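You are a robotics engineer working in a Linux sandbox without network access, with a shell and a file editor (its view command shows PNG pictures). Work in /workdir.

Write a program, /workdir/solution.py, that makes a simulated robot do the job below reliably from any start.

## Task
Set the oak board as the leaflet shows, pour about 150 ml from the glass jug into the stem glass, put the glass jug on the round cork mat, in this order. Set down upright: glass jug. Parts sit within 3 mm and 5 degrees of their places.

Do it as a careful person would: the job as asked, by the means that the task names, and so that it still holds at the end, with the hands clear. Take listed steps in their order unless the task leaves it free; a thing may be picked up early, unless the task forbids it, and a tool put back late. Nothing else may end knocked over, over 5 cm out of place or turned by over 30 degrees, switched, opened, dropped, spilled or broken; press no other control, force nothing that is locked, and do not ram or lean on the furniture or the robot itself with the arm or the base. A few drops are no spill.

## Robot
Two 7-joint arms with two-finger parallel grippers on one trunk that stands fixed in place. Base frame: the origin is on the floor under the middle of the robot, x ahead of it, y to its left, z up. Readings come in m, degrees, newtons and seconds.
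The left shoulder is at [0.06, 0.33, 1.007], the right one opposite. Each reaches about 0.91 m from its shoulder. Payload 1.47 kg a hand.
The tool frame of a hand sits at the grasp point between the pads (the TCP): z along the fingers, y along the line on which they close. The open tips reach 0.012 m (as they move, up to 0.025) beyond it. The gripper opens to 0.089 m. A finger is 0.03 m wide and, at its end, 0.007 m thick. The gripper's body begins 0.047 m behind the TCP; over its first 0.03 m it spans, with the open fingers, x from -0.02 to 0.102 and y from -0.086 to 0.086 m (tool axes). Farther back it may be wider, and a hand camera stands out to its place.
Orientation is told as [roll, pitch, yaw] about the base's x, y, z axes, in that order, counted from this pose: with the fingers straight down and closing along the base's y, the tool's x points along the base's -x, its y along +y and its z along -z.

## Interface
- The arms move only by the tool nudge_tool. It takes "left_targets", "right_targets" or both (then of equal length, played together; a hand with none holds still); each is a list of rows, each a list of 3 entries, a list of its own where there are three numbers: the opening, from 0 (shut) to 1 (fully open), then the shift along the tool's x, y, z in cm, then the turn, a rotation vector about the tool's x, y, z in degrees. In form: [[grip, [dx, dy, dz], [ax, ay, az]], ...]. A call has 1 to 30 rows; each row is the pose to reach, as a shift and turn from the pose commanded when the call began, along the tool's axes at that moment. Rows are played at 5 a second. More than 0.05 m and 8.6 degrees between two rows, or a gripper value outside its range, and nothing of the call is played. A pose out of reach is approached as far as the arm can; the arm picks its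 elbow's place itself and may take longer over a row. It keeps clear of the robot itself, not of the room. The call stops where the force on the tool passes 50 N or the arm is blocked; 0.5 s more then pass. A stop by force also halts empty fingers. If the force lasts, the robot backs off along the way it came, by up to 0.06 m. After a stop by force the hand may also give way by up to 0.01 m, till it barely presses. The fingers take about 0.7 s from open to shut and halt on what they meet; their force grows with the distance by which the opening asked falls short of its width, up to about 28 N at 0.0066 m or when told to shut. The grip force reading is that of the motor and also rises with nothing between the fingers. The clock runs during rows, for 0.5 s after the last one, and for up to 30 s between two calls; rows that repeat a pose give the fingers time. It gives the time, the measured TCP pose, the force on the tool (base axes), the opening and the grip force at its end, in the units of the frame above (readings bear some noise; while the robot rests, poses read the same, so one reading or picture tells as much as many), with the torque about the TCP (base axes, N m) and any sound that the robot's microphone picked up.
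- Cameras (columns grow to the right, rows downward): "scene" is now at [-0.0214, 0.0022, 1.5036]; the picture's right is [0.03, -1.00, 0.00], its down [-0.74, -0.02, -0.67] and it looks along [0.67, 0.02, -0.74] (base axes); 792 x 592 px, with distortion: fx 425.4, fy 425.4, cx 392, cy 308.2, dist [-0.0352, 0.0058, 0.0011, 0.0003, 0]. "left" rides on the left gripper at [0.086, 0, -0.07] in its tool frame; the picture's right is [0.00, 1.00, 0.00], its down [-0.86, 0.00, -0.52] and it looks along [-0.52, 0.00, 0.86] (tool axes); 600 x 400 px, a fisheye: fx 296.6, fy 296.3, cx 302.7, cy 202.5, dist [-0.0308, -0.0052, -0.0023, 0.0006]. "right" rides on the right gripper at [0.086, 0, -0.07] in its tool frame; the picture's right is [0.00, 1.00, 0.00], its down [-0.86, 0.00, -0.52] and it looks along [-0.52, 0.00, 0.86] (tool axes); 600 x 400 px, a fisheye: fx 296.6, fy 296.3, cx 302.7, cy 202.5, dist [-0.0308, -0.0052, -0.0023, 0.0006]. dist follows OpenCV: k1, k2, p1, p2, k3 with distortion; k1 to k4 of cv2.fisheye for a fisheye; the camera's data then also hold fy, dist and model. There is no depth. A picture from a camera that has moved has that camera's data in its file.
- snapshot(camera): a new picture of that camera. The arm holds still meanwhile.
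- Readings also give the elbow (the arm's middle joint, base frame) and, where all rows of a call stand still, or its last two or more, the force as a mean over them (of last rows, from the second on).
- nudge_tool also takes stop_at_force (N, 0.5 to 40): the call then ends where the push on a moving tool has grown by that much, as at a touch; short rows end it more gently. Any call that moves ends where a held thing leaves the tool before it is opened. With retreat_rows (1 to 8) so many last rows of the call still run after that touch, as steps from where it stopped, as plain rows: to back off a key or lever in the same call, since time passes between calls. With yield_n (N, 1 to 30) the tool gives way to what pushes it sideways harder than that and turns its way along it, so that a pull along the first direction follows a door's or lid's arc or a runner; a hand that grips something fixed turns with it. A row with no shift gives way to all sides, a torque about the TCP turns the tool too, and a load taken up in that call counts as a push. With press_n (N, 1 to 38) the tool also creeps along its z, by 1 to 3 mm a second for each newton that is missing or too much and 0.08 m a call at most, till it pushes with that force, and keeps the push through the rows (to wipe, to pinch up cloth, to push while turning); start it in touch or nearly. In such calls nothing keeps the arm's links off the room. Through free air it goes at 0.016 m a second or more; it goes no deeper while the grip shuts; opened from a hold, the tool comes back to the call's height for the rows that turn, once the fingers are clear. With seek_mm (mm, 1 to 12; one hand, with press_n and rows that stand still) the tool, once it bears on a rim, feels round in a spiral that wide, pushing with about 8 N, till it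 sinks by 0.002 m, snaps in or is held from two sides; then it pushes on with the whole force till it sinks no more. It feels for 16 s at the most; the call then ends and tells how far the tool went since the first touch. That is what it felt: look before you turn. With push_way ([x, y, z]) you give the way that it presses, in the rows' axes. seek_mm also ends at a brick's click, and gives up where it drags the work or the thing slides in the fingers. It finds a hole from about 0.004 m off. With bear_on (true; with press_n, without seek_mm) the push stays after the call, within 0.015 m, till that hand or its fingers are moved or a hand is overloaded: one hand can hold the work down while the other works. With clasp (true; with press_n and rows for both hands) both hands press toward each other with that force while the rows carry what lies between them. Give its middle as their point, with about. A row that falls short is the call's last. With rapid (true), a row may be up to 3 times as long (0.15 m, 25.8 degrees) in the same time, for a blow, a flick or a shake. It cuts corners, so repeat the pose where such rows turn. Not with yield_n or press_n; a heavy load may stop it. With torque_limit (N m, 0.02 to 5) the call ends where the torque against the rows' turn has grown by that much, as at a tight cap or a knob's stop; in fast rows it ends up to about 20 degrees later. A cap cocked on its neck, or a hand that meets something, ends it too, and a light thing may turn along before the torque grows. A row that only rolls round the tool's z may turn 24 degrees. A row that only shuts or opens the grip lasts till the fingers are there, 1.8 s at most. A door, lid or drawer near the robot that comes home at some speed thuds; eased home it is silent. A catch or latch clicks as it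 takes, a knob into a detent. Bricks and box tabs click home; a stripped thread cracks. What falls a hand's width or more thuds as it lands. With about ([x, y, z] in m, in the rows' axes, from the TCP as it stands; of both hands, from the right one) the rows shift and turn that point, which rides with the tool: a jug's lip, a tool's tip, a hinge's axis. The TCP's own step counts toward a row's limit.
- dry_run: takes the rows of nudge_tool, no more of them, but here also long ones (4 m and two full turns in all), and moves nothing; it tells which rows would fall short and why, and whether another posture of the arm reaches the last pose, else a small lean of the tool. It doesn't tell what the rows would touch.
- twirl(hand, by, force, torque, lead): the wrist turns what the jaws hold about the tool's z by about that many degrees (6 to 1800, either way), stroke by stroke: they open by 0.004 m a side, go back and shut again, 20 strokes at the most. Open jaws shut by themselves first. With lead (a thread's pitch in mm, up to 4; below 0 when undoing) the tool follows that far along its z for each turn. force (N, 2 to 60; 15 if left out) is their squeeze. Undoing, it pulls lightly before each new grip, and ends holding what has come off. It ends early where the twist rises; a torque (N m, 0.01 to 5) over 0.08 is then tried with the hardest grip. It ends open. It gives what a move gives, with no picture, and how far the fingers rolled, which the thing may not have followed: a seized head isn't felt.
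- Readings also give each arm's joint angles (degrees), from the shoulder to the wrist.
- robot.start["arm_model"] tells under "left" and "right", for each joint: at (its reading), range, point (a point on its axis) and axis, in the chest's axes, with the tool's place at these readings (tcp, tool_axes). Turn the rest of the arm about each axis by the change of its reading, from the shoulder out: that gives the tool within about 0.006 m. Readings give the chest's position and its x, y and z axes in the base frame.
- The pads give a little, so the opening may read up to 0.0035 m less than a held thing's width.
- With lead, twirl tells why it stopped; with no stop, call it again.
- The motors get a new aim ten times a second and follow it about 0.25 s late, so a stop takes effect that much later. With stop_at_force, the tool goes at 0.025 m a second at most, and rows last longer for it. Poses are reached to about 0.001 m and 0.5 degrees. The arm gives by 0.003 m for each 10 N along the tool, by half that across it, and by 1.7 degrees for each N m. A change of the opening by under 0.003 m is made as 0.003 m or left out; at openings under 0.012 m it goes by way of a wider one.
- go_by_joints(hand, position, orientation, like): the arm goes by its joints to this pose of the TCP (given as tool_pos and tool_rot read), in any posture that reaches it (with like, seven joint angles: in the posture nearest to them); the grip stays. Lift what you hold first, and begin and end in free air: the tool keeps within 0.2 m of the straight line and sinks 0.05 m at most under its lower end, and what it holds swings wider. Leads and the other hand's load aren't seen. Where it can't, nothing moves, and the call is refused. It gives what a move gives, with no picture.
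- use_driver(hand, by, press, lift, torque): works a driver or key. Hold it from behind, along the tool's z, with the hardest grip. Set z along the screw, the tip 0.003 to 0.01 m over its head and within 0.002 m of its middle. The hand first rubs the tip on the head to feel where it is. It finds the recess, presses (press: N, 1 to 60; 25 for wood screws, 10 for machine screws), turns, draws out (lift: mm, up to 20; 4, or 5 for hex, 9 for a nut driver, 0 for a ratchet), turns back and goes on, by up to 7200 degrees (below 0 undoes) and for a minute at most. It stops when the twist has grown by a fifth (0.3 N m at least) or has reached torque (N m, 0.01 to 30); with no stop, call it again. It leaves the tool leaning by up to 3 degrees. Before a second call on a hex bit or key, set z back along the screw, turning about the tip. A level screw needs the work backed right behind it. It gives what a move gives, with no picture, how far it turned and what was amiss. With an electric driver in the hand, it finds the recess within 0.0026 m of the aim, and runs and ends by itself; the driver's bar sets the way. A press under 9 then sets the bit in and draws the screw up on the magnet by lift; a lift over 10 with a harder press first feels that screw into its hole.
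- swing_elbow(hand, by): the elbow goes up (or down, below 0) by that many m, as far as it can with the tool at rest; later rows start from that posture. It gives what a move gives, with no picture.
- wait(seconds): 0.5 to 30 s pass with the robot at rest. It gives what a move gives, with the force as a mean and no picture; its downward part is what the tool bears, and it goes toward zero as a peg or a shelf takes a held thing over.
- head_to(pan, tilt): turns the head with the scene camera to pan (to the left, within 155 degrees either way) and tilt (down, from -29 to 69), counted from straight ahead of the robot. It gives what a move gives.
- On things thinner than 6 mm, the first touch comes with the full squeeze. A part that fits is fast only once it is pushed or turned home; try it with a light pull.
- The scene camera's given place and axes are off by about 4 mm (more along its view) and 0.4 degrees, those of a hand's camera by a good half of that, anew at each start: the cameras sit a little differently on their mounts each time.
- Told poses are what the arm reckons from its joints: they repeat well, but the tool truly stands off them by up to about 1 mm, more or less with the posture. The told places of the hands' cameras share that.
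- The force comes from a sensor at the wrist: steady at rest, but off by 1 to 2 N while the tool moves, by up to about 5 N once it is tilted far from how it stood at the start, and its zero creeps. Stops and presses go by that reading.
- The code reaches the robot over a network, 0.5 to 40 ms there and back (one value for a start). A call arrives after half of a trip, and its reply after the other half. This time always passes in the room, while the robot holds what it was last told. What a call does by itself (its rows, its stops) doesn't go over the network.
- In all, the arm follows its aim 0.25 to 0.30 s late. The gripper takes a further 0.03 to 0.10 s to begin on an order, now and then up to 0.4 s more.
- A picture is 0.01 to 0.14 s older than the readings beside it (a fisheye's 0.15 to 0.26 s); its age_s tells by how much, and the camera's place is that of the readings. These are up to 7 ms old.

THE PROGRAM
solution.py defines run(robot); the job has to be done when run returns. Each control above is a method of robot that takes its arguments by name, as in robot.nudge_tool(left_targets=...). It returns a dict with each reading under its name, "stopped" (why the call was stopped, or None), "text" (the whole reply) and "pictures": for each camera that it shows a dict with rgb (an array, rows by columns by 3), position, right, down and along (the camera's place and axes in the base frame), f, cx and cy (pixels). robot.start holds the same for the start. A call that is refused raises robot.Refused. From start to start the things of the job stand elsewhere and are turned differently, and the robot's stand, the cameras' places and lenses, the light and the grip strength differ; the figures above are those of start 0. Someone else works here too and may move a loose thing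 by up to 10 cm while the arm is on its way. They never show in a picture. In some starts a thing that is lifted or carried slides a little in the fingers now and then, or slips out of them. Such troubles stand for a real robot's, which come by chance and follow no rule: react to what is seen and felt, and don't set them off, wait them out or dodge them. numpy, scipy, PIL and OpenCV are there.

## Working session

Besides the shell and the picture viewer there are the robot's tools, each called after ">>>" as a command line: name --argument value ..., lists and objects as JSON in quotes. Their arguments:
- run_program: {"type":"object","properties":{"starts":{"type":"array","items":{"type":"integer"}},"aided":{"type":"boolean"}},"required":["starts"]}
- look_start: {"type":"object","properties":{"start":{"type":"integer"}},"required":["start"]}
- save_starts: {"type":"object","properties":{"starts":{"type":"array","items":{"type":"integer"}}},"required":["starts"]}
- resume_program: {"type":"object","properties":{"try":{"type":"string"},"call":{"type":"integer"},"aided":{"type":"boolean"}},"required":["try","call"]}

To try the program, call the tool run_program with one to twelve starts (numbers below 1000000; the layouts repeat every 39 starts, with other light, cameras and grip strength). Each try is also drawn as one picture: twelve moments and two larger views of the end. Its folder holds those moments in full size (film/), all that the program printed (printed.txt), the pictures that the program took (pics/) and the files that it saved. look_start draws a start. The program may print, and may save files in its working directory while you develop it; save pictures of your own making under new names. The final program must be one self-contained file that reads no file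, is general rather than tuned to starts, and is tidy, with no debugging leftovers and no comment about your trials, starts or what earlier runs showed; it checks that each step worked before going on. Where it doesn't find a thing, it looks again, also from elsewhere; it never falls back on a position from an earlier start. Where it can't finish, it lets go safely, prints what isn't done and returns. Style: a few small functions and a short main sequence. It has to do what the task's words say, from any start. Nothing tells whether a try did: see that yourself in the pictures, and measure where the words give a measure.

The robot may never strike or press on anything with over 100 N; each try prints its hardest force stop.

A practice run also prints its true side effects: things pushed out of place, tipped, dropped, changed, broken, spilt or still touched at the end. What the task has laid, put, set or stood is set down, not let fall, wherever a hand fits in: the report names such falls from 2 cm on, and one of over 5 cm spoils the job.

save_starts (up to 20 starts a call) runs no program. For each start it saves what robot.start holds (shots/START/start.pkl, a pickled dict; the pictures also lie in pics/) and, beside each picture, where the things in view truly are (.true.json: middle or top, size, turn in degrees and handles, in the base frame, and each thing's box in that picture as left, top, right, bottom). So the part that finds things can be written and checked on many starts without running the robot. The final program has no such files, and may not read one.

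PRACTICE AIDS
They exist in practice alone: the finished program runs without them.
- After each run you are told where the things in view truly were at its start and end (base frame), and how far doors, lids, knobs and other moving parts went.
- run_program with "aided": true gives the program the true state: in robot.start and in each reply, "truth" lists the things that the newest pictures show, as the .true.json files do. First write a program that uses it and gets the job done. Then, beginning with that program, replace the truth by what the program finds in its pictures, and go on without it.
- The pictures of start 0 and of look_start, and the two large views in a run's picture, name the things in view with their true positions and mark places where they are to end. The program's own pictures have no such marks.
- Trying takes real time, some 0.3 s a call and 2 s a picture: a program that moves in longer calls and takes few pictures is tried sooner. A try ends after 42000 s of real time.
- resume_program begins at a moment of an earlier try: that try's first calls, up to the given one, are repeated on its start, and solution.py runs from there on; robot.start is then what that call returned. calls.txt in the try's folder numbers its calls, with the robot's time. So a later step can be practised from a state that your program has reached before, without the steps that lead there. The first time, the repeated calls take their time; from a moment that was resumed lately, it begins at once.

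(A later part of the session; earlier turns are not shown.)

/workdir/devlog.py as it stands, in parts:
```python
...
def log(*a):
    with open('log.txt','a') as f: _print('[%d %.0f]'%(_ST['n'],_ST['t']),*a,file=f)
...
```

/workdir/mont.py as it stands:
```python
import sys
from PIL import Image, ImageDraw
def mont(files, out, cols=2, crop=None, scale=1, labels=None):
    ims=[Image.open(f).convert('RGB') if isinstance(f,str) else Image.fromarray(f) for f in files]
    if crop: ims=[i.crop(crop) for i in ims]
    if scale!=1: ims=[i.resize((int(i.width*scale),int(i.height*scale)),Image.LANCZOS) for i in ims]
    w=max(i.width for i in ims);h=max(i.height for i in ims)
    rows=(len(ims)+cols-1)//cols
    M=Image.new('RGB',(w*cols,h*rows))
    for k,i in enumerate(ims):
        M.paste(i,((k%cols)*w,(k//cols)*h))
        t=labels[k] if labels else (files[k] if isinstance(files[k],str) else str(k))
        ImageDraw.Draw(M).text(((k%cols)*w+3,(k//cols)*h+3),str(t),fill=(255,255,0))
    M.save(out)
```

>>> run_program --starts '[5,8,10,16]' --aided true

```text
start 5: the program ran to its end; ended at 1141 s after 513 calls; force stops 0; side effects: none; picture: runs/022_start5/film.png
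truly, at the start (base frame, m): oak board middle [0.665, -0.063, 0.752], turned -88.0 degrees; stem glass middle [0.633, 0.412, 0.833], turned 43.0 degrees; jar of sesame seeds middle [0.556, -0.501, 0.79], turned 127.0 degrees; jar of hemp seeds middle [0.484, -0.471, 0.79], turned 0.0 degrees; jar of chia seeds middle [0.654, -0.333, 0.79], turned 26.0 degrees; covered dish of goji berries middle [0.574, -0.39, 0.77], turned -123.0 degrees; garnish strawberry middle [0.53, -0.268, 0.757], turned -75.0 degrees; wooden seed scoop middle [0.48, -0.371, 0.762], turned 89.0 degrees; red paper straw middle [0.699, 0.254, 0.759], turned 133.0 degrees; green paper straw middle [0.672, 0.283, 0.759], turned 133.0 degrees; glass jug middle [0.535, 0.32, 0.808], turned 133.0 degrees; round cork mat top [0.48, -0.044, 0.748], turned -88.0 degrees
truly, at the end (base frame, m): oak board middle [0.665, -0.063, 0.752], turned -88.0 degrees; stem glass middle [0.633, 0.412, 0.833], turned 43.0 degrees; jar of sesame seeds middle [0.705, -0.062, 0.792], turned -50.0 degrees; jar of hemp seeds middle [0.706, -0.124, 0.792], turned -88.0 degrees; jar of chia seeds middle [0.709, -0.186, 0.792], turned -25.0 degrees; covered dish of goji berries middle [0.634, -0.176, 0.772], turned 54.0 degrees; garnish strawberry middle [0.629, -0.112, 0.763], turned -112.0 degrees; wooden seed scoop middle [0.484, -0.381, 0.761], turned 80.0 degrees; red paper straw middle [0.699, 0.254, 0.759], turned 133.0 degrees; green paper straw middle [0.672, 0.283, 0.759], turned 133.0 degrees; glass jug middle [0.535, 0.32, 0.808], turned 133.0 degrees; round cork mat top [0.48, -0.044, 0.748], turned -88.0 degrees; dark grey board middle [0.573, -0.401, 0.749], turned -90.0 degrees; dark grey board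 middle [0.63, 0.327, 0.749], turned 43.0 degrees
Trouble: the scoop does not show in the hand
Trouble: no way to take the scoop
Trouble: no way to take the scoop
Trouble: no way to take the scoop
Trouble: no way to take the scoop
Trouble: no way to take the scoop
Trouble: no way to take the scoop
Trouble: no way to take the scoop
Trouble: no way to take the scoop
Trouble: no way to take the scoop
Trouble: no way to take the scoop
Not done: set the scoop, set the glass, set the red straw, set the green straw, pour 150 ml, put the jug on the cork mat

start 8: the program ran to its end; ended at 533 s after 299 calls; force stops 0; side effects: serve sesame is still touched; picture: runs/022_start8/film.png
truly, at the start (base frame, m): oak board middle [0.698, 0.015, 0.752], turned -92.0 degrees; stem glass middle [0.632, 0.297, 0.833], turned -128.0 degrees; jar of sesame seeds middle [0.819, -0.462, 0.76], turned -87.0 degrees; jar of hemp seeds middle [0.683, -0.29, 0.79], turned -166.0 degrees; jar of chia seeds middle [0.669, -0.427, 0.79], turned -151.0 degrees; covered dish of goji berries middle [0.547, -0.462, 0.77], turned 10.0 degrees; garnish strawberry middle [0.577, -0.217, 0.757], turned -5.0 degrees; wooden seed scoop middle [0.53, -0.321, 0.762], turned 89.0 degrees; red paper straw middle [0.543, 0.444, 0.759], turned -38.0 degrees; green paper straw middle [0.575, 0.419, 0.759], turned -38.0 degrees; glass jug middle [0.716, 0.402, 0.808], turned -38.0 degrees; round cork mat top [0.522, -0.103, 0.748], turned -82.0 degrees
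truly, at the end (base frame, m): oak board middle [0.698, 0.015, 0.752], turned -92.0 degrees; stem glass middle [0.632, 0.297, 0.833], turned -128.0 degrees; jar of sesame seeds middle [0.772, 0.027, 0.787], turned -45.0 degrees; jar of hemp seeds middle [0.683, -0.29, 0.79], turned -166.0 degrees; garnish strawberry middle [0.577, -0.217, 0.757], turned -5.0 degrees; wooden seed scoop middle [0.53, -0.321, 0.762], turned 89.0 degrees; red paper straw middle [0.543, 0.444, 0.759], turned -38.0 degrees; green paper straw middle [0.575, 0.419, 0.759], turned -38.0 degrees; glass jug middle [0.716, 0.402, 0.808], turned -38.0 degrees; round cork mat top [0.522, -0.103, 0.748], turned -82.0 degrees; serving leaflet middle [0.947, 0.039, 0.873], turned -94.0 degrees; round cork mat middle [0.522, -0.103, 0.744], turned -82.0 degrees; dark grey board middle [0.623, 0.381, 0.749], turned -128.0 degrees; dark grey board middle [0.62, -0.35, 0.749], turned -90.0 degrees
Trouble: the sesame jar does not go down
Trouble: the sesame jar does not go down
Trouble: the sesame jar does not go down
Trouble: the sesame jar does not go down
Trouble: the sesame jar does not go down
Trouble: the sesame jar does not go down
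Trouble: the sesame jar does not go down
Trouble: the sesame jar does not go down
Trouble: the sesame jar does not go down
Trouble: the sesame jar does not go down
Not done: set the sesame jar, set the hemp jar, set the chia jar, set the goji dish, set the strawberry, set the scoop, set the glass, set the red straw, set the green straw, pour 150 ml, put the jug on the cork mat

start 10: the program ran to its end; ended at 553 s after 348 calls; force stops 0; side effects: none; picture: runs/022_start10/film.png
truly, at the start (base frame, m): oak board middle [0.642, -0.036, 0.752], turned -89.0 degrees; stem glass middle [0.713, 0.386, 0.833], turned 3.0 degrees; jar of sesame seeds middle [0.594, -0.41, 0.79], turned 103.0 degrees; jar of hemp seeds middle [0.339, -0.477, 0.76], turned 98.0 degrees; jar of chia seeds middle [0.597, -0.288, 0.79], turned 116.0 degrees; covered dish of goji berries middle [0.524, -0.309, 0.77], turned -69.0 degrees; garnish strawberry middle [0.618, -0.465, 0.761], turned -89.0 degrees; wooden seed scoop middle [0.436, -0.373, 0.762], turned 94.0 degrees; red paper straw middle [0.663, 0.221, 0.759], turned 93.0 degrees; green paper straw middle [0.661, 0.261, 0.759], turned 93.0 degrees; glass jug middle [0.579, 0.378, 0.808], turned 93.0 degrees; round cork mat top [0.441, 0.014, 0.748], turned -99.0 degrees
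truly, at the end (base frame, m): oak board middle [0.642, -0.036, 0.752], turned -89.0 degrees; stem glass middle [0.713, 0.386, 0.833], turned 3.0 degrees; jar of sesame seeds middle [0.683, -0.035, 0.792], turned -85.0 degrees; jar of hemp seeds middle [0.339, -0.477, 0.76], turned 98.0 degrees; jar of chia seeds middle [0.597, -0.288, 0.79], turned 116.0 degrees; covered dish of goji berries middle [0.524, -0.309, 0.77], turned -69.0 degrees; garnish strawberry middle [0.618, -0.465, 0.761], turned -89.0 degrees; wooden seed scoop middle [0.436, -0.373, 0.762], turned 93.0 degrees; red paper straw middle [0.663, 0.221, 0.759], turned 93.0 degrees; green paper straw middle [0.661, 0.261, 0.759], turned 93.0 degrees; glass jug middle [0.579, 0.378, 0.808], turned 93.0 degrees; round cork mat top [0.441, 0.014, 0.748], turned -99.0 degrees; dark grey board middle [0.528, -0.393, 0.749], turned -85.0 degrees; dark grey board middle [0.657, 0.322, 0.749], turned 3.0 degrees
Trouble: the hemp jar is no longer where it was
Trouble: the hemp jar is no longer where it was
Trouble: the hemp jar is no longer where it was
Trouble: the hemp jar is no longer where it was
Trouble: the hemp jar is no longer where it was
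Trouble: the hemp jar is no longer where it was
Trouble: the hemp jar is no longer where it was
Trouble: the hemp jar is no longer where it was
Trouble: the hemp jar is no longer where it was
Trouble: the hemp jar is no longer where it was
Trouble: the hemp jar is no longer where it was
Trouble: the hemp jar is no longer where it was
Not done: set the hemp jar, set the chia jar, set the goji dish, set the strawberry, set the scoop, set the glass, set the red straw, set the green straw, pour 150 ml, put the jug on the cork mat

start 16: the program ran to its end; ended at 1052 s after 521 calls; force stops 0; side effects: serve berry broken; picture: runs/022_start16/film.png
truly, at the start (base frame, m): oak board middle [0.67, -0.082, 0.752], turned -94.0 degrees; stem glass middle [0.679, 0.304, 0.833], turned -19.0 degrees; jar of sesame seeds middle [0.69, -0.494, 0.79], turned 33.0 degrees; jar of hemp seeds middle [0.532, -0.213, 0.76], turned -7.0 degrees; jar of chia seeds middle [0.604, -0.36, 0.79], turned -38.0 degrees; covered dish of goji berries middle [0.561, -0.454, 0.77], turned 123.0 degrees; garnish strawberry middle [0.519, -0.541, 0.757], turned -7.0 degrees; wooden seed scoop middle [0.501, -0.373, 0.762], turned 85.0 degrees; red paper straw middle [0.569, 0.172, 0.759], turned 71.0 degrees; green paper straw middle [0.582, 0.21, 0.759], turned 71.0 degrees; glass jug middle [0.553, 0.348, 0.808], turned 71.0 degrees; round cork mat top [0.46, -0.037, 0.748], turned -86.0 degrees
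truly, at the end (base frame, m): oak board middle [0.67, -0.082, 0.752], turned -94.0 degrees; stem glass middle [0.679, 0.304, 0.833], turned -19.0 degrees; jar of sesame seeds middle [0.709, -0.085, 0.792], turned 75.0 degrees; jar of hemp seeds middle [0.706, -0.146, 0.792], turned 4.0 degrees; jar of chia seeds middle [0.7, -0.209, 0.792], turned -122.0 degrees; covered dish of goji berries middle [0.627, -0.191, 0.772], turned -7.0 degrees; garnish strawberry middle [0.631, -0.131, 0.763], turned -46.0 degrees; wooden seed scoop middle [0.501, -0.373, 0.762], turned 80.0 degrees; red paper straw middle [0.569, 0.172, 0.759], turned 71.0 degrees; green paper straw middle [0.582, 0.21, 0.759], turned 71.0 degrees; glass jug middle [0.553, 0.348, 0.808], turned 71.0 degrees; round cork mat top [0.46, -0.037, 0.748], turned -86.0 degrees; dark grey board middle [0.589, -0.407, 0.749], turned -93.0 degrees
Trouble: no way to take the strawberry
Trouble: no way to take the strawberry
Trouble: no way to take the strawberry
Trouble: no way to take the strawberry
Trouble: no way to take the strawberry
Trouble: no way to take the strawberry
Trouble: no way to take the strawberry
Trouble: no way to take the strawberry
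Trouble: no way to take the strawberry
Trouble: no way to take the strawberry
Trouble: no way to take the strawberry
Not done: set the strawberry, set the scoop, set the glass, set the red straw, set the green straw, pour 150 ml, put the jug on the cork mat
```

```bash
cd /workdir; cat > lg.sh <<'EOF'
#!/bin/sh
# lg.sh RUN from to [extra grep -v]
awk -v a=$2 -v b=$3 '{n=substr($1,2)+0; if (n>=a && n<=b) print}' /workdir/runs/$1/log.txt | grep -v "anchor\|as much as was asked${4:+\\|$4}" | sed 's/  */ /g;s/\[ /[/g;s/ \]/]/g' | cut -c1-170
EOF
chmod +x lg.sh; ./lg.sh 022_start5 62 470 "follow\|not seated [a-z ]*$" | head -80
```

```text
[65 131] steer off [0.5 0.1 0.2] [-0.09, 0.24, -0.68]
[67 135] steer off [-0.1 -0.2 -0.3] [0.01, 0.19, -0.69]
[68 135] ENTER True err [0.4 0.9 1.6] tilt 0.2/1
[70 138] steer off [0.3 -0.1 3.9] [0.06, 0.5, 0.28]
[87 162] SEATS sesame jar [0.3 1.6 0.1] [0. 0. -0.] err [0.4 1.1 -0.1] tilt 0.1/0
[98 177] plan hemp jar cost 1.22 right 0.04 pitch 60 camup -0.5 z 0.065 [-18. 29. 7. 82. -9. 98. -11.] 0.6s
[106 193] closed 39.5 F 27.5
[120 220] sight True [-0.4 1.6 1.5] [0.7 0.5 0.1] sh 0.45 sc 0.00 ang 62 w 39.5 F 26.9 err [1. 1.5 0.4] tilt 0.9/0
[124 226] steer off [0.1 -0.1 -0.] [-0.15, 0.11, -0.78]
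[126 229] steer off [0.1 0.3 -0.3] [0.2, 0.18, -0.98]
[127 229] ENTER True err [0.6 1.5 0.5] tilt 0.3/1
[129 232] steer off [0.9 0.6 3.6] [0.03, 0.12, 0.48]
[147 258] SEATS hemp jar [1. 1. -0.] [0.1 -0. 90.] err [1.4 1.1 -0.2] tilt 0.1/0
[159 272] plan chia jar cost 1.22 right 0.04 pitch 75 camup -0.3 z 0.078 [-3. 46. -2. 50. 7. 97. 23.] 0.7s
[167 287] closed 39.5 F 28.0
[180 311] sight True [-0.3 1.1 0.1] [0.7 -0.4 -0.] sh 0.69 sc 0.46 ang 62 w 39.2 F 27.6 err [0.5 1.5 0.2] tilt 0.7/0
[184 316] steer off [-0.2 0.3 -0.1] [-0.09, 0.05, -1.12]
[186 320] steer off [-0.1 -0.6 0.4] [-0.05, 0.14, -1.14]
[187 320] ENTER True err [0.4 1.4 1.1] tilt 0.3/1
[189 323] steer off [0.9 0.6 3.6] [0.0, 0.11, 0.22]
[206 351] SEATS chia jar [0.5 1.1 0.6] [0. -0. 135.] err [0.3 1.1 -0.2] tilt 0.1/0
[217 364] plan goji dish cost 1.28 right 0.054 pitch 60 camup -0.5 z 0.050 [6. 40. -4. 68. -13. 97. -32.] 0.5s
[225 381] closed 54.0 F 28.0
[238 408] sight True [1.3 0.2 -0.3] [-0.4 -0.2 -0.] sh 0.59 sc 0.53 ang 88 w 54.0 F 28.0 err [0.3 1.4 0.3] tilt 0.4/0
[242 413] steer off [-0.7 -0.4 -0.1] [0.21, 0.57, -0.45]
[244 416] steer off [0.8 0.6 -0.] [0.05, 0.11, -0.57]
[245 416] ENTER True err [0.7 0.5 0.5] tilt 0.4/1
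[247 420] steer off [-0.1 0.6 3.3] [0.33, 0.36, 0.41]
[265 447] SEATS goji dish [0.3 0. 0.7] [0. 0.1 -120.] err [1. 0.8 -0.5] tilt 0.1/0
[275 460] plan strawberry cost 1.78 right 0.029 pitch 75 camup 0.3 z 0.031 [14. 9. 2. 118. -17. 59. -64.] 0.3s
[283 478] closed 27.7 F 1.8
[296 506] sight True [-0.2 -0.9 -0.6] [-0.1 0.1 -0.5] sh 0.60 sc 0.12 ang 48 w 27.7 F 1.9 err [-0.4 -1.7 -1.9] tilt 0.1/2
[300 513] steer off [0.1 0.2 12.5] [0.58, 0.54, 0.61]
[318 540] SEATS strawberry [-0.2 -2.2 -0.4] [0. 0. -95.] err [-0. -1.4 0.1] tilt 0.1/0
[327 554] plan scoop cost 4.34 right 0.012 pitch 55 camup -0.6 z 0.050 [-59. 22. 22. 120. 44. 80. -159.] 0.4s
[335 575] closed 12.0 F 28.5
[348 600] PRINT Trouble: the scoop does not show in the hand
[365 628] sight False [-3.4 10. 8.] [-5.2 -0.3 -0.] sh 0.34 sc 0.20 ang 0 w 12.0 F 27.9 err [3.4 -15.7 7.2] tilt 5.3/1
[376 657] steer off [0.2 -0.2 0.3] [0.23, 0.51, 1.09]
[390 679] plan scoop cost 1.73 right 0.012 pitch 25 camup 0.9 z 0.040 [-5. 49. -9. 57. 21. 105. -3.] 0.2s
[390 679] plan scoop cost 1.64 right 0.012 pitch 25 camup 0.9 z 0.040 [-14. 41. -9. 70. 26. 96. 7.] 0.2s
[390 679] plan scoop cost 1.69 right 0.012 pitch 25 camup 0.9 z 0.040 [-16. 53. 0. 50. 18. 105. 6.] 0.2s
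[390 679] plan scoop cost 1.62 right 0.012 pitch 25 camup 0.9 z 0.040 [-17. 47. -1. 59. 18. 102. 3.] 0.2s
[390 679] plan scoop cost 2.96 right 0.012 pitch 55 camup -0.6 z 0.050 [-47. 45. 12. 81. 40. 94. -152.] 0.3s
[390 679] plan scoop cost 6.05 right 0.012 pitch 25 camup 0.9 z 0.040 [-18. 45. 1. 65. 22. 96. 14.] 0.4s
[390 679] plan scoop cost 6.01 right 0.012 pitch 25 camup 0.9 z 0.040 [-8. 53. 8. 48. -14. 108. -15.] 0.4s
[390 679] plan scoop cost 6.13 right 0.012 pitch 25 camup 0.9 z 0.040 [-14. 49. -0. 56. 12. 106. 49.] 0.5s
[390 679] plan scoop cost 6.18 right 0.012 pitch 25 camup 0.9 z 0.040 [11. 28. -4. 92. -25. 82. -18.] 0.5s
[390 679] plan scoop cost 1.66 right 0.012 pitch 25 camup 0.9 z 0.040 [-64. 10. 48. 124. 31. 46. 82.] 0.3s
[390 679] plan scoop cost 6.40 right 0.012 pitch 25 camup 0.9 z 0.040 [-14. 43. 0. 66. 19. 98. 6.] 0.4s
[390 679] plan scoop cost 3.04 right 0.012 pitch 45 camup -0.7 z 0.047 [65. 50. -58. 95. -8. 71. 130.] 0.2s
[390 679] plan scoop cost 5.77 right 0.012 pitch 25 camup 0.9 z 0.040 [10. 54. -15. 49. -2. 108. 0.] 0.4s
[390 679] plan scoop cost 1.57 right 0.012 pitch 25 camup 0.9 z 0.040 [-10. 45. 8. 64. -14. 105. -41.] 0.3s
[390 679] plan scoop cost 1.59 right 0.012 pitch 55 camup -0.6 z 0.050 [48. 32. -23. 104. -44. 77. 133.] 0.3s
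[390 679] plan scoop cost 3.95 right 0.012 pitch 35 camup 0.8 z 0.043 [-17. 61. 2. 38. 18. 118. 52.] 0.3s
[390 679] plan scoop cost 3.69 right 0.012 pitch 25 camup 0.9 z 0.040 [-17. 50. -9. 55. 27. 102. 8.] 0.2s
[390 679] plan scoop cost 2.24 right 0.012 pitch 55 camup -0.6 z 0.050 [-46. 22. 8. 118. 64. 70. -120.] 0.3s
[390 679] plan scoop cost 6.27 right 0.012 pitch 25 camup 0.9 z 0.040 [10. 17. -4. 108. -31. 65. -61.] 0.5s
[390 679] plan scoop cost 6.13 right 0.012 pitch 25 camup 0.9 z 0.040 [-15. 47. -8. 60. 27. 99. 9.] 0.4s
[390 679] plan scoop cost 6.11 right 0.012 pitch 25 camup 0.9 z 0.040 [-5. 48. 8. 58. -17. 106. -49.] 0.5s
[390 679] plan scoop cost 6.36 right 0.012 pitch 25 camup 0.9 z 0.040 [-23. 9. 8. 122. 41. 54. 40.] 0.5s
[390 679] plan scoop cost 2.87 right 0.012 pitch 35 camup 0.8 z 0.043 [-33. 56. 31. 53. -18. 119. -11.] 0.2s
[390 679] plan scoop cost 1.98 right 0.012 pitch 35 camup 0.8 z 0.043 [-51. 28. 19. 99. 32. 74. 33.] 0.3s
[390 679] plan scoop cost 3.79 right 0.012 pitch 35 camup 0.8 z 0.043 [-26. 52. -7. 55. 29. 109. 12.] 0.2s
[390 679] plan scoop cost 6.51 right 0.012 pitch 25 camup 0.9 z 0.040 [1. 53. -21. 50. 21. 109. 9.] 0.4s
[390 679] plan scoop cost 3.91 right 0.012 pitch 45 camup -0.7 z 0.047 [-30. 53. 11. 61. 31. 100. -149.] 0.2s
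[390 679] plan scoop cost 6.10 right 0.012 pitch 25 camup 0.9 z 0.040 [-13. 38. 7. 74. -15. 99. 10.] 0.4s
[390 679] plan scoop cost 6.44 right 0.012 pitch 25 camup 0.9 z 0.040 [-40. 26. 29. 101. 21. 68. 35.] 0.5s
[390 679] plan scoop cost 6.29 right 0.012 pitch 25 camup 0.9 z 0.040 [12. 57. -5. 44. -18. 105. -14.] 0.4s
[390 679] plan scoop cost 6.25 right 0.012 pitch 55 camup -0.6 z 0.050 [-42. 33. -3. 101. 54. 87. -122.] 0.5s
[390 679] plan scoop cost 6.09 right 0.012 pitch 25 camup 0.9 z 0.040 [-17. 30. -10. 90. 32. 83. 73.] 0.5s
[390 679] plan scoop cost 6.42 right 0.012 pitch 25 camup 0.9 z 0.040 [-15. 32. -10. 86. 34. 83. 76.] 0.5s
[390 679] plan scoop cost 2.22 right 0.012 pitch 55 camup -0.6 z 0.050 [-55. 37. 27. 99. 45. 71. -127.] 0.3s
[390 679] plan scoop cost 2.71 right 0.012 pitch 45 camup -0.7 z 0.047 [-61. 9. 9. 154. -80. -45. 41.] 0.3s
[390 679] plan scoop cost 6.20 right 0.012 pitch 25 camup 0.9 z 0.040 [-15. 41. 6. 69. -10. 103. 18.] 0.5s
[390 679] plan scoop cost 6.11 right 0.012 pitch 25 camup 0.9 z 0.040 [-18. 44. 0. 64. 20. 95. 40.] 0.5s
[390 679] plan scoop cost 4.30 right 0.012 pitch 25 camup 0.9 z 0.040 [7. 59. -15. 39. -1. 110. -28.] 0.4s
[390 679] plan scoop cost 6.38 right 0.012 pitch 25 camup 0.9 z 0.040 [7. 39. -5. 74. -20. 91. -15.] 0.5s
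[390 679] plan scoop cost 1.52 right 0.012 pitch 25 camup 0.9 z 0.040 [11. 36. -5. 80. -28. 80. -29.] 0.2s
[390 679] plan scoop cost 5.95 right 0.012 pitch 25 camup 0.9 z 0.040 [-43. 25. 29. 103. 23. 64. 95.] 0.5s
```

```bash
cd /workdir && ./lg.sh 022_start8 41 135 | head -32; echo; grep "hemp" runs/022_start10/log.txt | head -5 | cut -c1-150; echo; grep -B3 -A22 "plan strawb" runs/022_start16/log.txt | grep -v "anchor\|as much" | head -18 | cut -c1-170; awk '/TROUBLE|Not done|Error/' /tmp/t.out; wc -l /tmp/t.out
```

```text
[41 84] follow sesame jar True score 0.62 share 0.44 err [0.6 1.7 -0.2] tilt 90.9/90 0.1s
[41 84] not seated sesame jar
[41 84] plan sesame jar cost 1.26 right 0.04 pitch 45 camup 0.7 z 0.074 [59. 26. -9. 102. -39. 75. -51.] 0.3s
[41 84] plan sesame jar cost 1.29 right 0.04 pitch -30 camup 0.9 z 0.054 [-35. 48. 33. 78. -25. 33. -3.] 0.1s
[48 96] follow sesame jar True score 0.48 share 0.42 err [0.4 1.5 -0.2] tilt 90.9/90 0.0s
[50 102] closed 39.2 F 25.1
[60 125] steer off [-0.1 -0. 2.3] [0.22, -0.3, -0.79]
[74 145] follow sesame jar True score 0.61 share 0.47 err [-0.8 1.8 -0.5] tilt 89.2/90 0.1s
[74 145] not seated sesame jar
[74 145] plan sesame jar cost 1.26 right 0.04 pitch 45 camup 0.7 z 0.074 [59. 25. -9. 103. -39. 74. -52.] 0.4s
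[80 157] follow sesame jar True score 0.35 share 0.49 err [-1.4 1.2 -0.5] tilt 89.2/90 0.0s
[82 161] closed 39.6 F 24.6
[95 184] sight False [6.7 -3.7 -13.2] [-2.8 -10.5 -0.] sh 0.36 sc 0.28 ang 42 w 39.6 F 24.9 err [-0.2 -0.9 -13.6] tilt 11.0/1
[109 205] sight True [0. 1.6 -1.7] [0.4 1.4 -0.] sh 0.28 sc 0.13 ang 42 w 39.6 F 24.7 err [-2.1 -0.6 -14.1] tilt 1.5/12
[113 210] steer off [0.2 0.2 0.4] [0.25, 0.44, -1.39]
[115 214] steer off [0.2 0.1 0.1] [0.27, 0.19, -1.35]
[116 214] ENTER True err [-1.7 0.4 -14.4] tilt 0.1/10
[118 218] steer off [0. -0. 0.] [0.81, 0.27, -0.92]

[29 38] find hemp jar True score 0.72 share 0.47 err [-1.1  1.5 -0.2] tilt 89.8/90 3.0s
[111 198] follow hemp jar True score 0.67 share 0.40 err [-0.9  0.7 -0.6] tilt 90.6/90 0.1s
[111 198] not seated hemp jar
[111 198] plan hemp jar cost 1.48 right 0.04 pitch 15 camup 1.0 z 0.066 [-69. -28.  19. 154.  33.  63. 102.] 0.2s
[118 211] follow hemp jar False score 0.00 share 0.45 err [-0.9  0.7 -0.6] tilt 90.6/90 0.0s

[297 467] SEATS goji dish [0.4 0.2 0.6] [ 0.1 -0.  60. ] err [ 0.1 -0.5 -1. ] tilt 0.1/0
[308 483] follow strawberry True score 0.59 share 0.70 err [-1.1  1.  -0.4] tilt 45.0/46 0.0s
[308 483] not seated strawberry
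[308 483] plan strawberry cost 2.20 right 0.029 pitch 75 camup 0.3 z 0.031 [ -50.   49.    1.   73.   40.  103. -140.] 0.3s
[314 493] follow strawberry True score 0.45 share 0.72 err [-1.3  1.3 -0.3] tilt 44.4/46 0.0s
[316 498] closed 28.1 F 2.1
[329 525] sight True [ 0.4 -1.1 -0.3] [ 0.1 -0.  -0. ] sh 0.52 sc 0.16 ang 113 w 28.1 F 1.7 err [-1.2  0.9 -1. ] tilt 0.0/2
[333 532] steer off [-0.3  0.2 13. ] [0.6, -0.76, 0.11]
[352 558] follow strawberry True score 0.35 share 0.34 err [-0.2 -0.8 -0.9] tilt 7.5/0 0.0s
[352 558] not seated strawberry [-3.6  2.3 -1.1] [  -0.     0.1 -172.6] err [-3.3  1.6 -0.4] tilt 0.1/0
[352 558] plan strawberry cost 1.86 right 0.029 pitch 60 camup -0.5 z 0.031 [-13.   2.  13. 130.  -1.  33.  -0.] 0.3s
[352 558] plan strawberry cost 2.06 right 0.029 pitch 75 camup -0.3 z 0.031 [-0. 41. -2. 67.  2. 87.  2.] 0.4s
[352 558] plan strawberry cost 1.93 right 0.029 pitch 60 camup -0.5 z 0.031 [  -7.   39.   -2.   71.   10.   83. -146.] 0.3s
[352 558] plan strawberry cost 2.63 right 0.029 pitch 60 camup -0.5 z 0.031 [  -7.   28.   -2.   88.   10.   76. -147.] 0.3s
[352 558] plan strawberry cost 1.92 right 0.029 pitch 75 camup 0.3 z 0.031 [ -33.   50.    6.   71.   46.   93. -129.] 0.3s
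[352 558] plan strawberry cost 2.60 right 0.029 pitch 60 camup -0.5 z 0.031 [ -6.  46.  18.  61. -22.  87. 147.] 0.3s
[352 558] plan strawberry cost 1.95 right 0.029 pitch 60 camup 0.5 z 0.031 [-16.  15.   8. 112.  14.  45. 117.] 0.3s
[352 558] plan strawberry cost 2.09 right 0.029 pitch 60 camup 0.5 z 0.031 [-9. 34. -2. 79. 10. 80. 31.] 0.3s
5 [415s 63p cpu 42] ses:r1.2 hem:r1.2 chi:r1.2 goj:r1.3 str:r2.4 sco:r4.4 TROUBLE no free way for the left arm ['put', 'set_down', 'release', 'rest', 'rest', 'reach', 'jump']
9 [457s 68p cpu 92] ses:r1.2 hem:r1.2 chi:r1.2 goj:r1.2 str:r2.1 sco:r6.4 sco:r3.4 TROUBLE no free way for the left arm ['put', 'set_down', 'sight', 'look_round', 'peek', 'reach', 'jump']
10 [421s 63p cpu 50] ses:r1.2 hem:r1.3 chi:r1.2 goj:r1.2 str:r2.1 sco:r4.7 TROUBLE no free way for the left arm ['put', 'set_down', 'release', 'rest', 'rest', 'reach', 'jump']
19 [151s 24p cpu 29] ses:r2.1 hem:r1.2 TROUBLE no free way for the left arm ['put', 'set_down', 'release', 'rest', 'rest', 'reach', 'jump']
21 [628s 88p cpu 97] ses:r1.2 hem:r1.3 chi:r1.3 goj:r1.2 str:r2.4 sco:r6.1 sco:l1.4 gla:l2.7* red:l6.0 TROUBLE no free way for the right arm ['put', 'set_down', 'sight', 'look_round', 'peek', 'reach', 'jump']
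25 [351s 53p cpu 74] ses:r1.2 hem:r1.2 chi:r1.2 goj:r1.3 str:r2.1 TROUBLE no free way for the left arm ['put', 'set_down', 'release', 'rest', 'rest', 'reach', 'jump']
36 [395s 60p cpu 40] ses:r1.2 hem:r1.2 chi:r1.2 goj:r1.4 str:r2.2 sco:r3.9 TROUBLE no free way for the left arm ['put', 'set_down', 'sight', 'look_round', 'peek', 'reach', 'jump']
38 /tmp/t.out
```

```bash
cd /workdir && grep snapshot runs/022_start5/calls.txt | awk '$1>335 && $1<366' | tr '\n' ' '; python3 show.py 022_start5 full 120:hemp 296:straw 365:scoop; cp v/a.png v/b.png;  python3 show.py 022_start8 full 95:ses 109:ses
```

```text
344 597.0 s snapshot 347 599.1 s snapshot 354 610.5 s snapshot 361 625.1 s snapshot 364 627.1 s snapshot 
```

View /workdir/v/b.png

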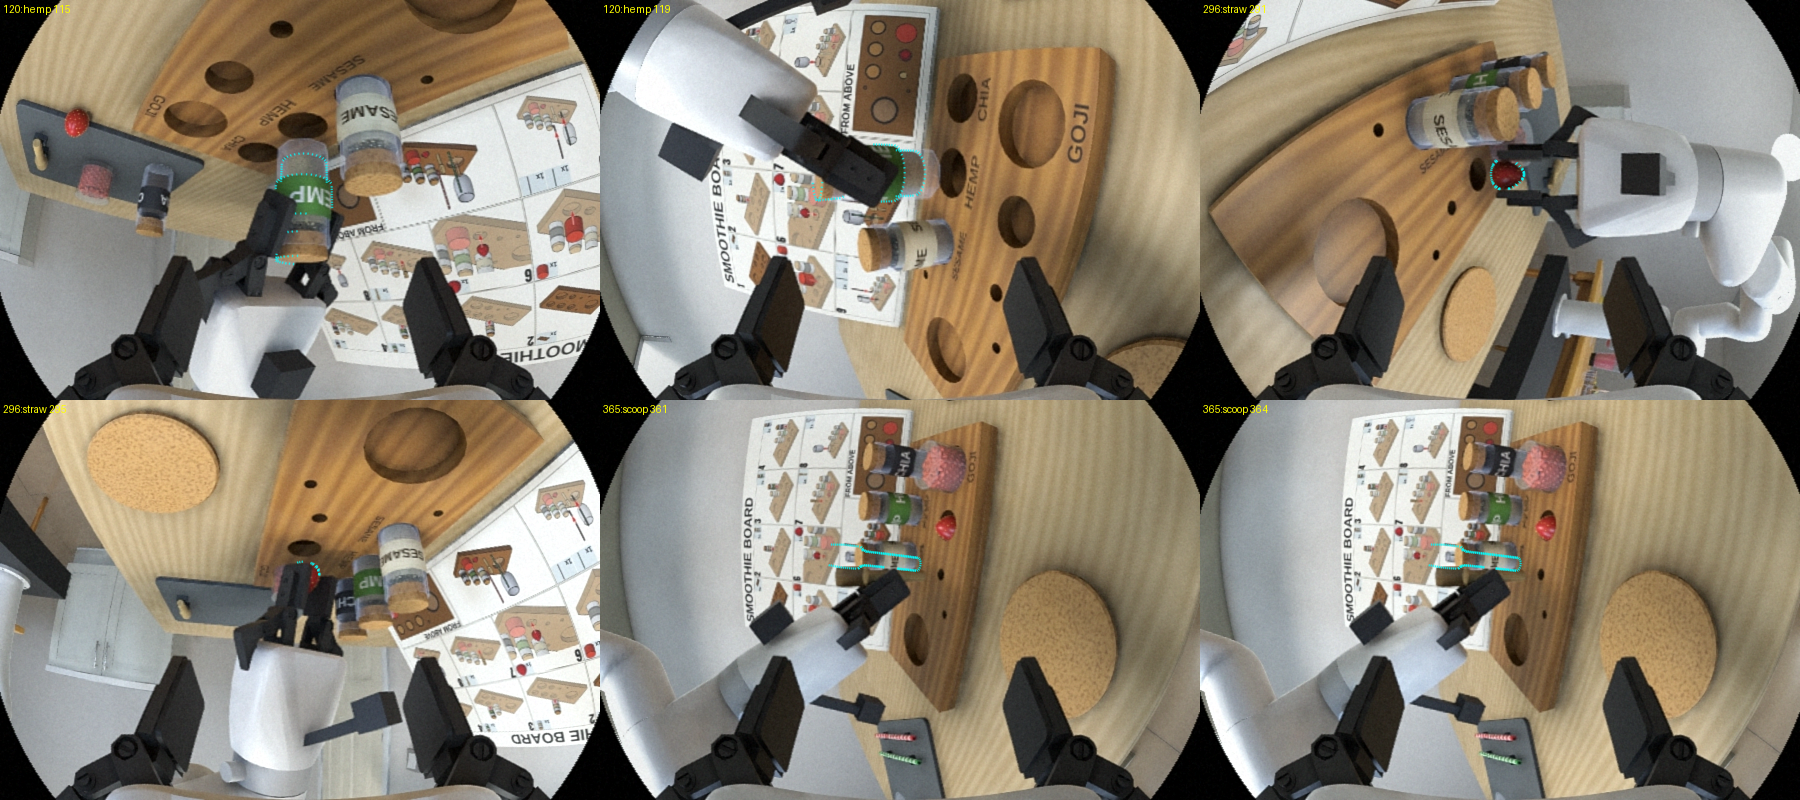

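View /workdir/v/a.png

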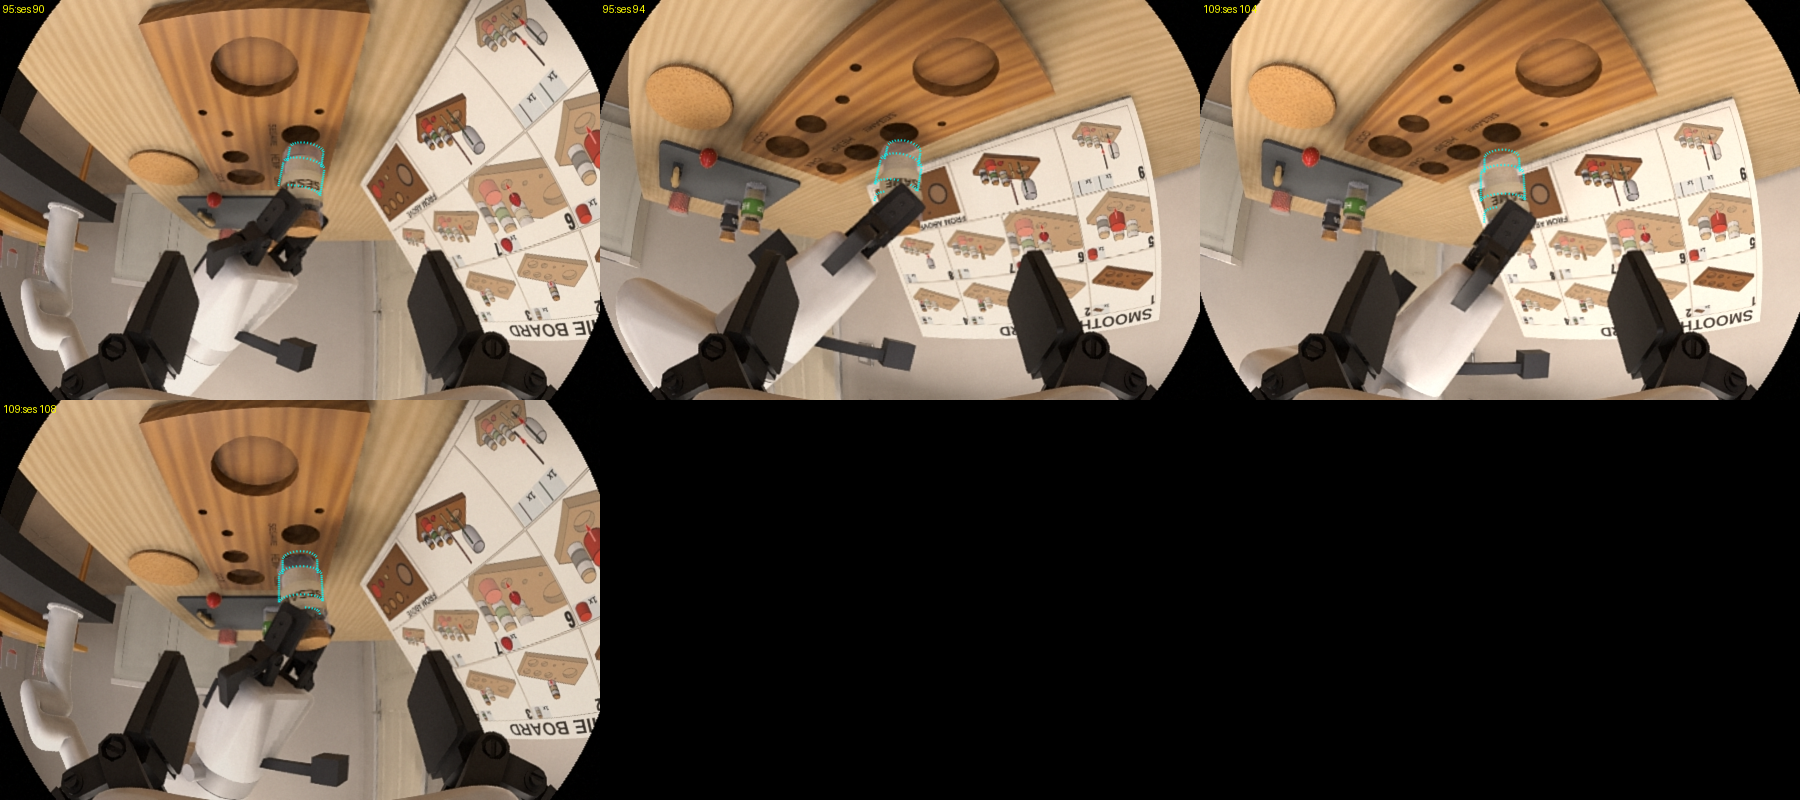

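```bash
cd /workdir; ./lg.sh 022_start16 314 352 plan; grep "\[33[0-9] " runs/022_start16/log.txt | cut -c1-250; L=$(grep snapshot runs/022_start16/calls.txt | awk '$1>=308 && $1<=352 {print $1}'); echo $L; python3 show.py 022_start16 x6 314 329:straw 352:straw
```

```text
[314 493] follow strawberry True score 0.45 share 0.72 err [-1.3 1.3 -0.3] tilt 44.4/46 0.0s
[316 498] closed 28.1 F 2.1
[329 525] sight True [0.4 -1.1 -0.3] [0.1 -0. -0.] sh 0.52 sc 0.16 ang 113 w 28.1 F 1.7 err [-1.2 0.9 -1.] tilt 0.0/2
[333 532] steer off [-0.3 0.2 13.] [0.6, -0.76, 0.11]
[352 558] follow strawberry True score 0.35 share 0.34 err [-0.2 -0.8 -0.9] tilt 7.5/0 0.0s
[352 558] not seated strawberry [-3.6 2.3 -1.1] [-0. 0.1 -172.6] err [-3.3 1.6 -0.4] tilt 0.1/0
[352 558] PRINT Trouble: no way to take the strawberry
[332 531]   nudge_tool {'stop_at_force': 2} stopped in row 11 (right hand): the force on the tool changed by as much as was asked; the commanded pose now lies on the row's line, as far along as the tool got |  
[333 532] steer off [-0.3  0.2 13. ] [0.6, -0.76, 0.11]
308 314 324 328 344 348 352
```

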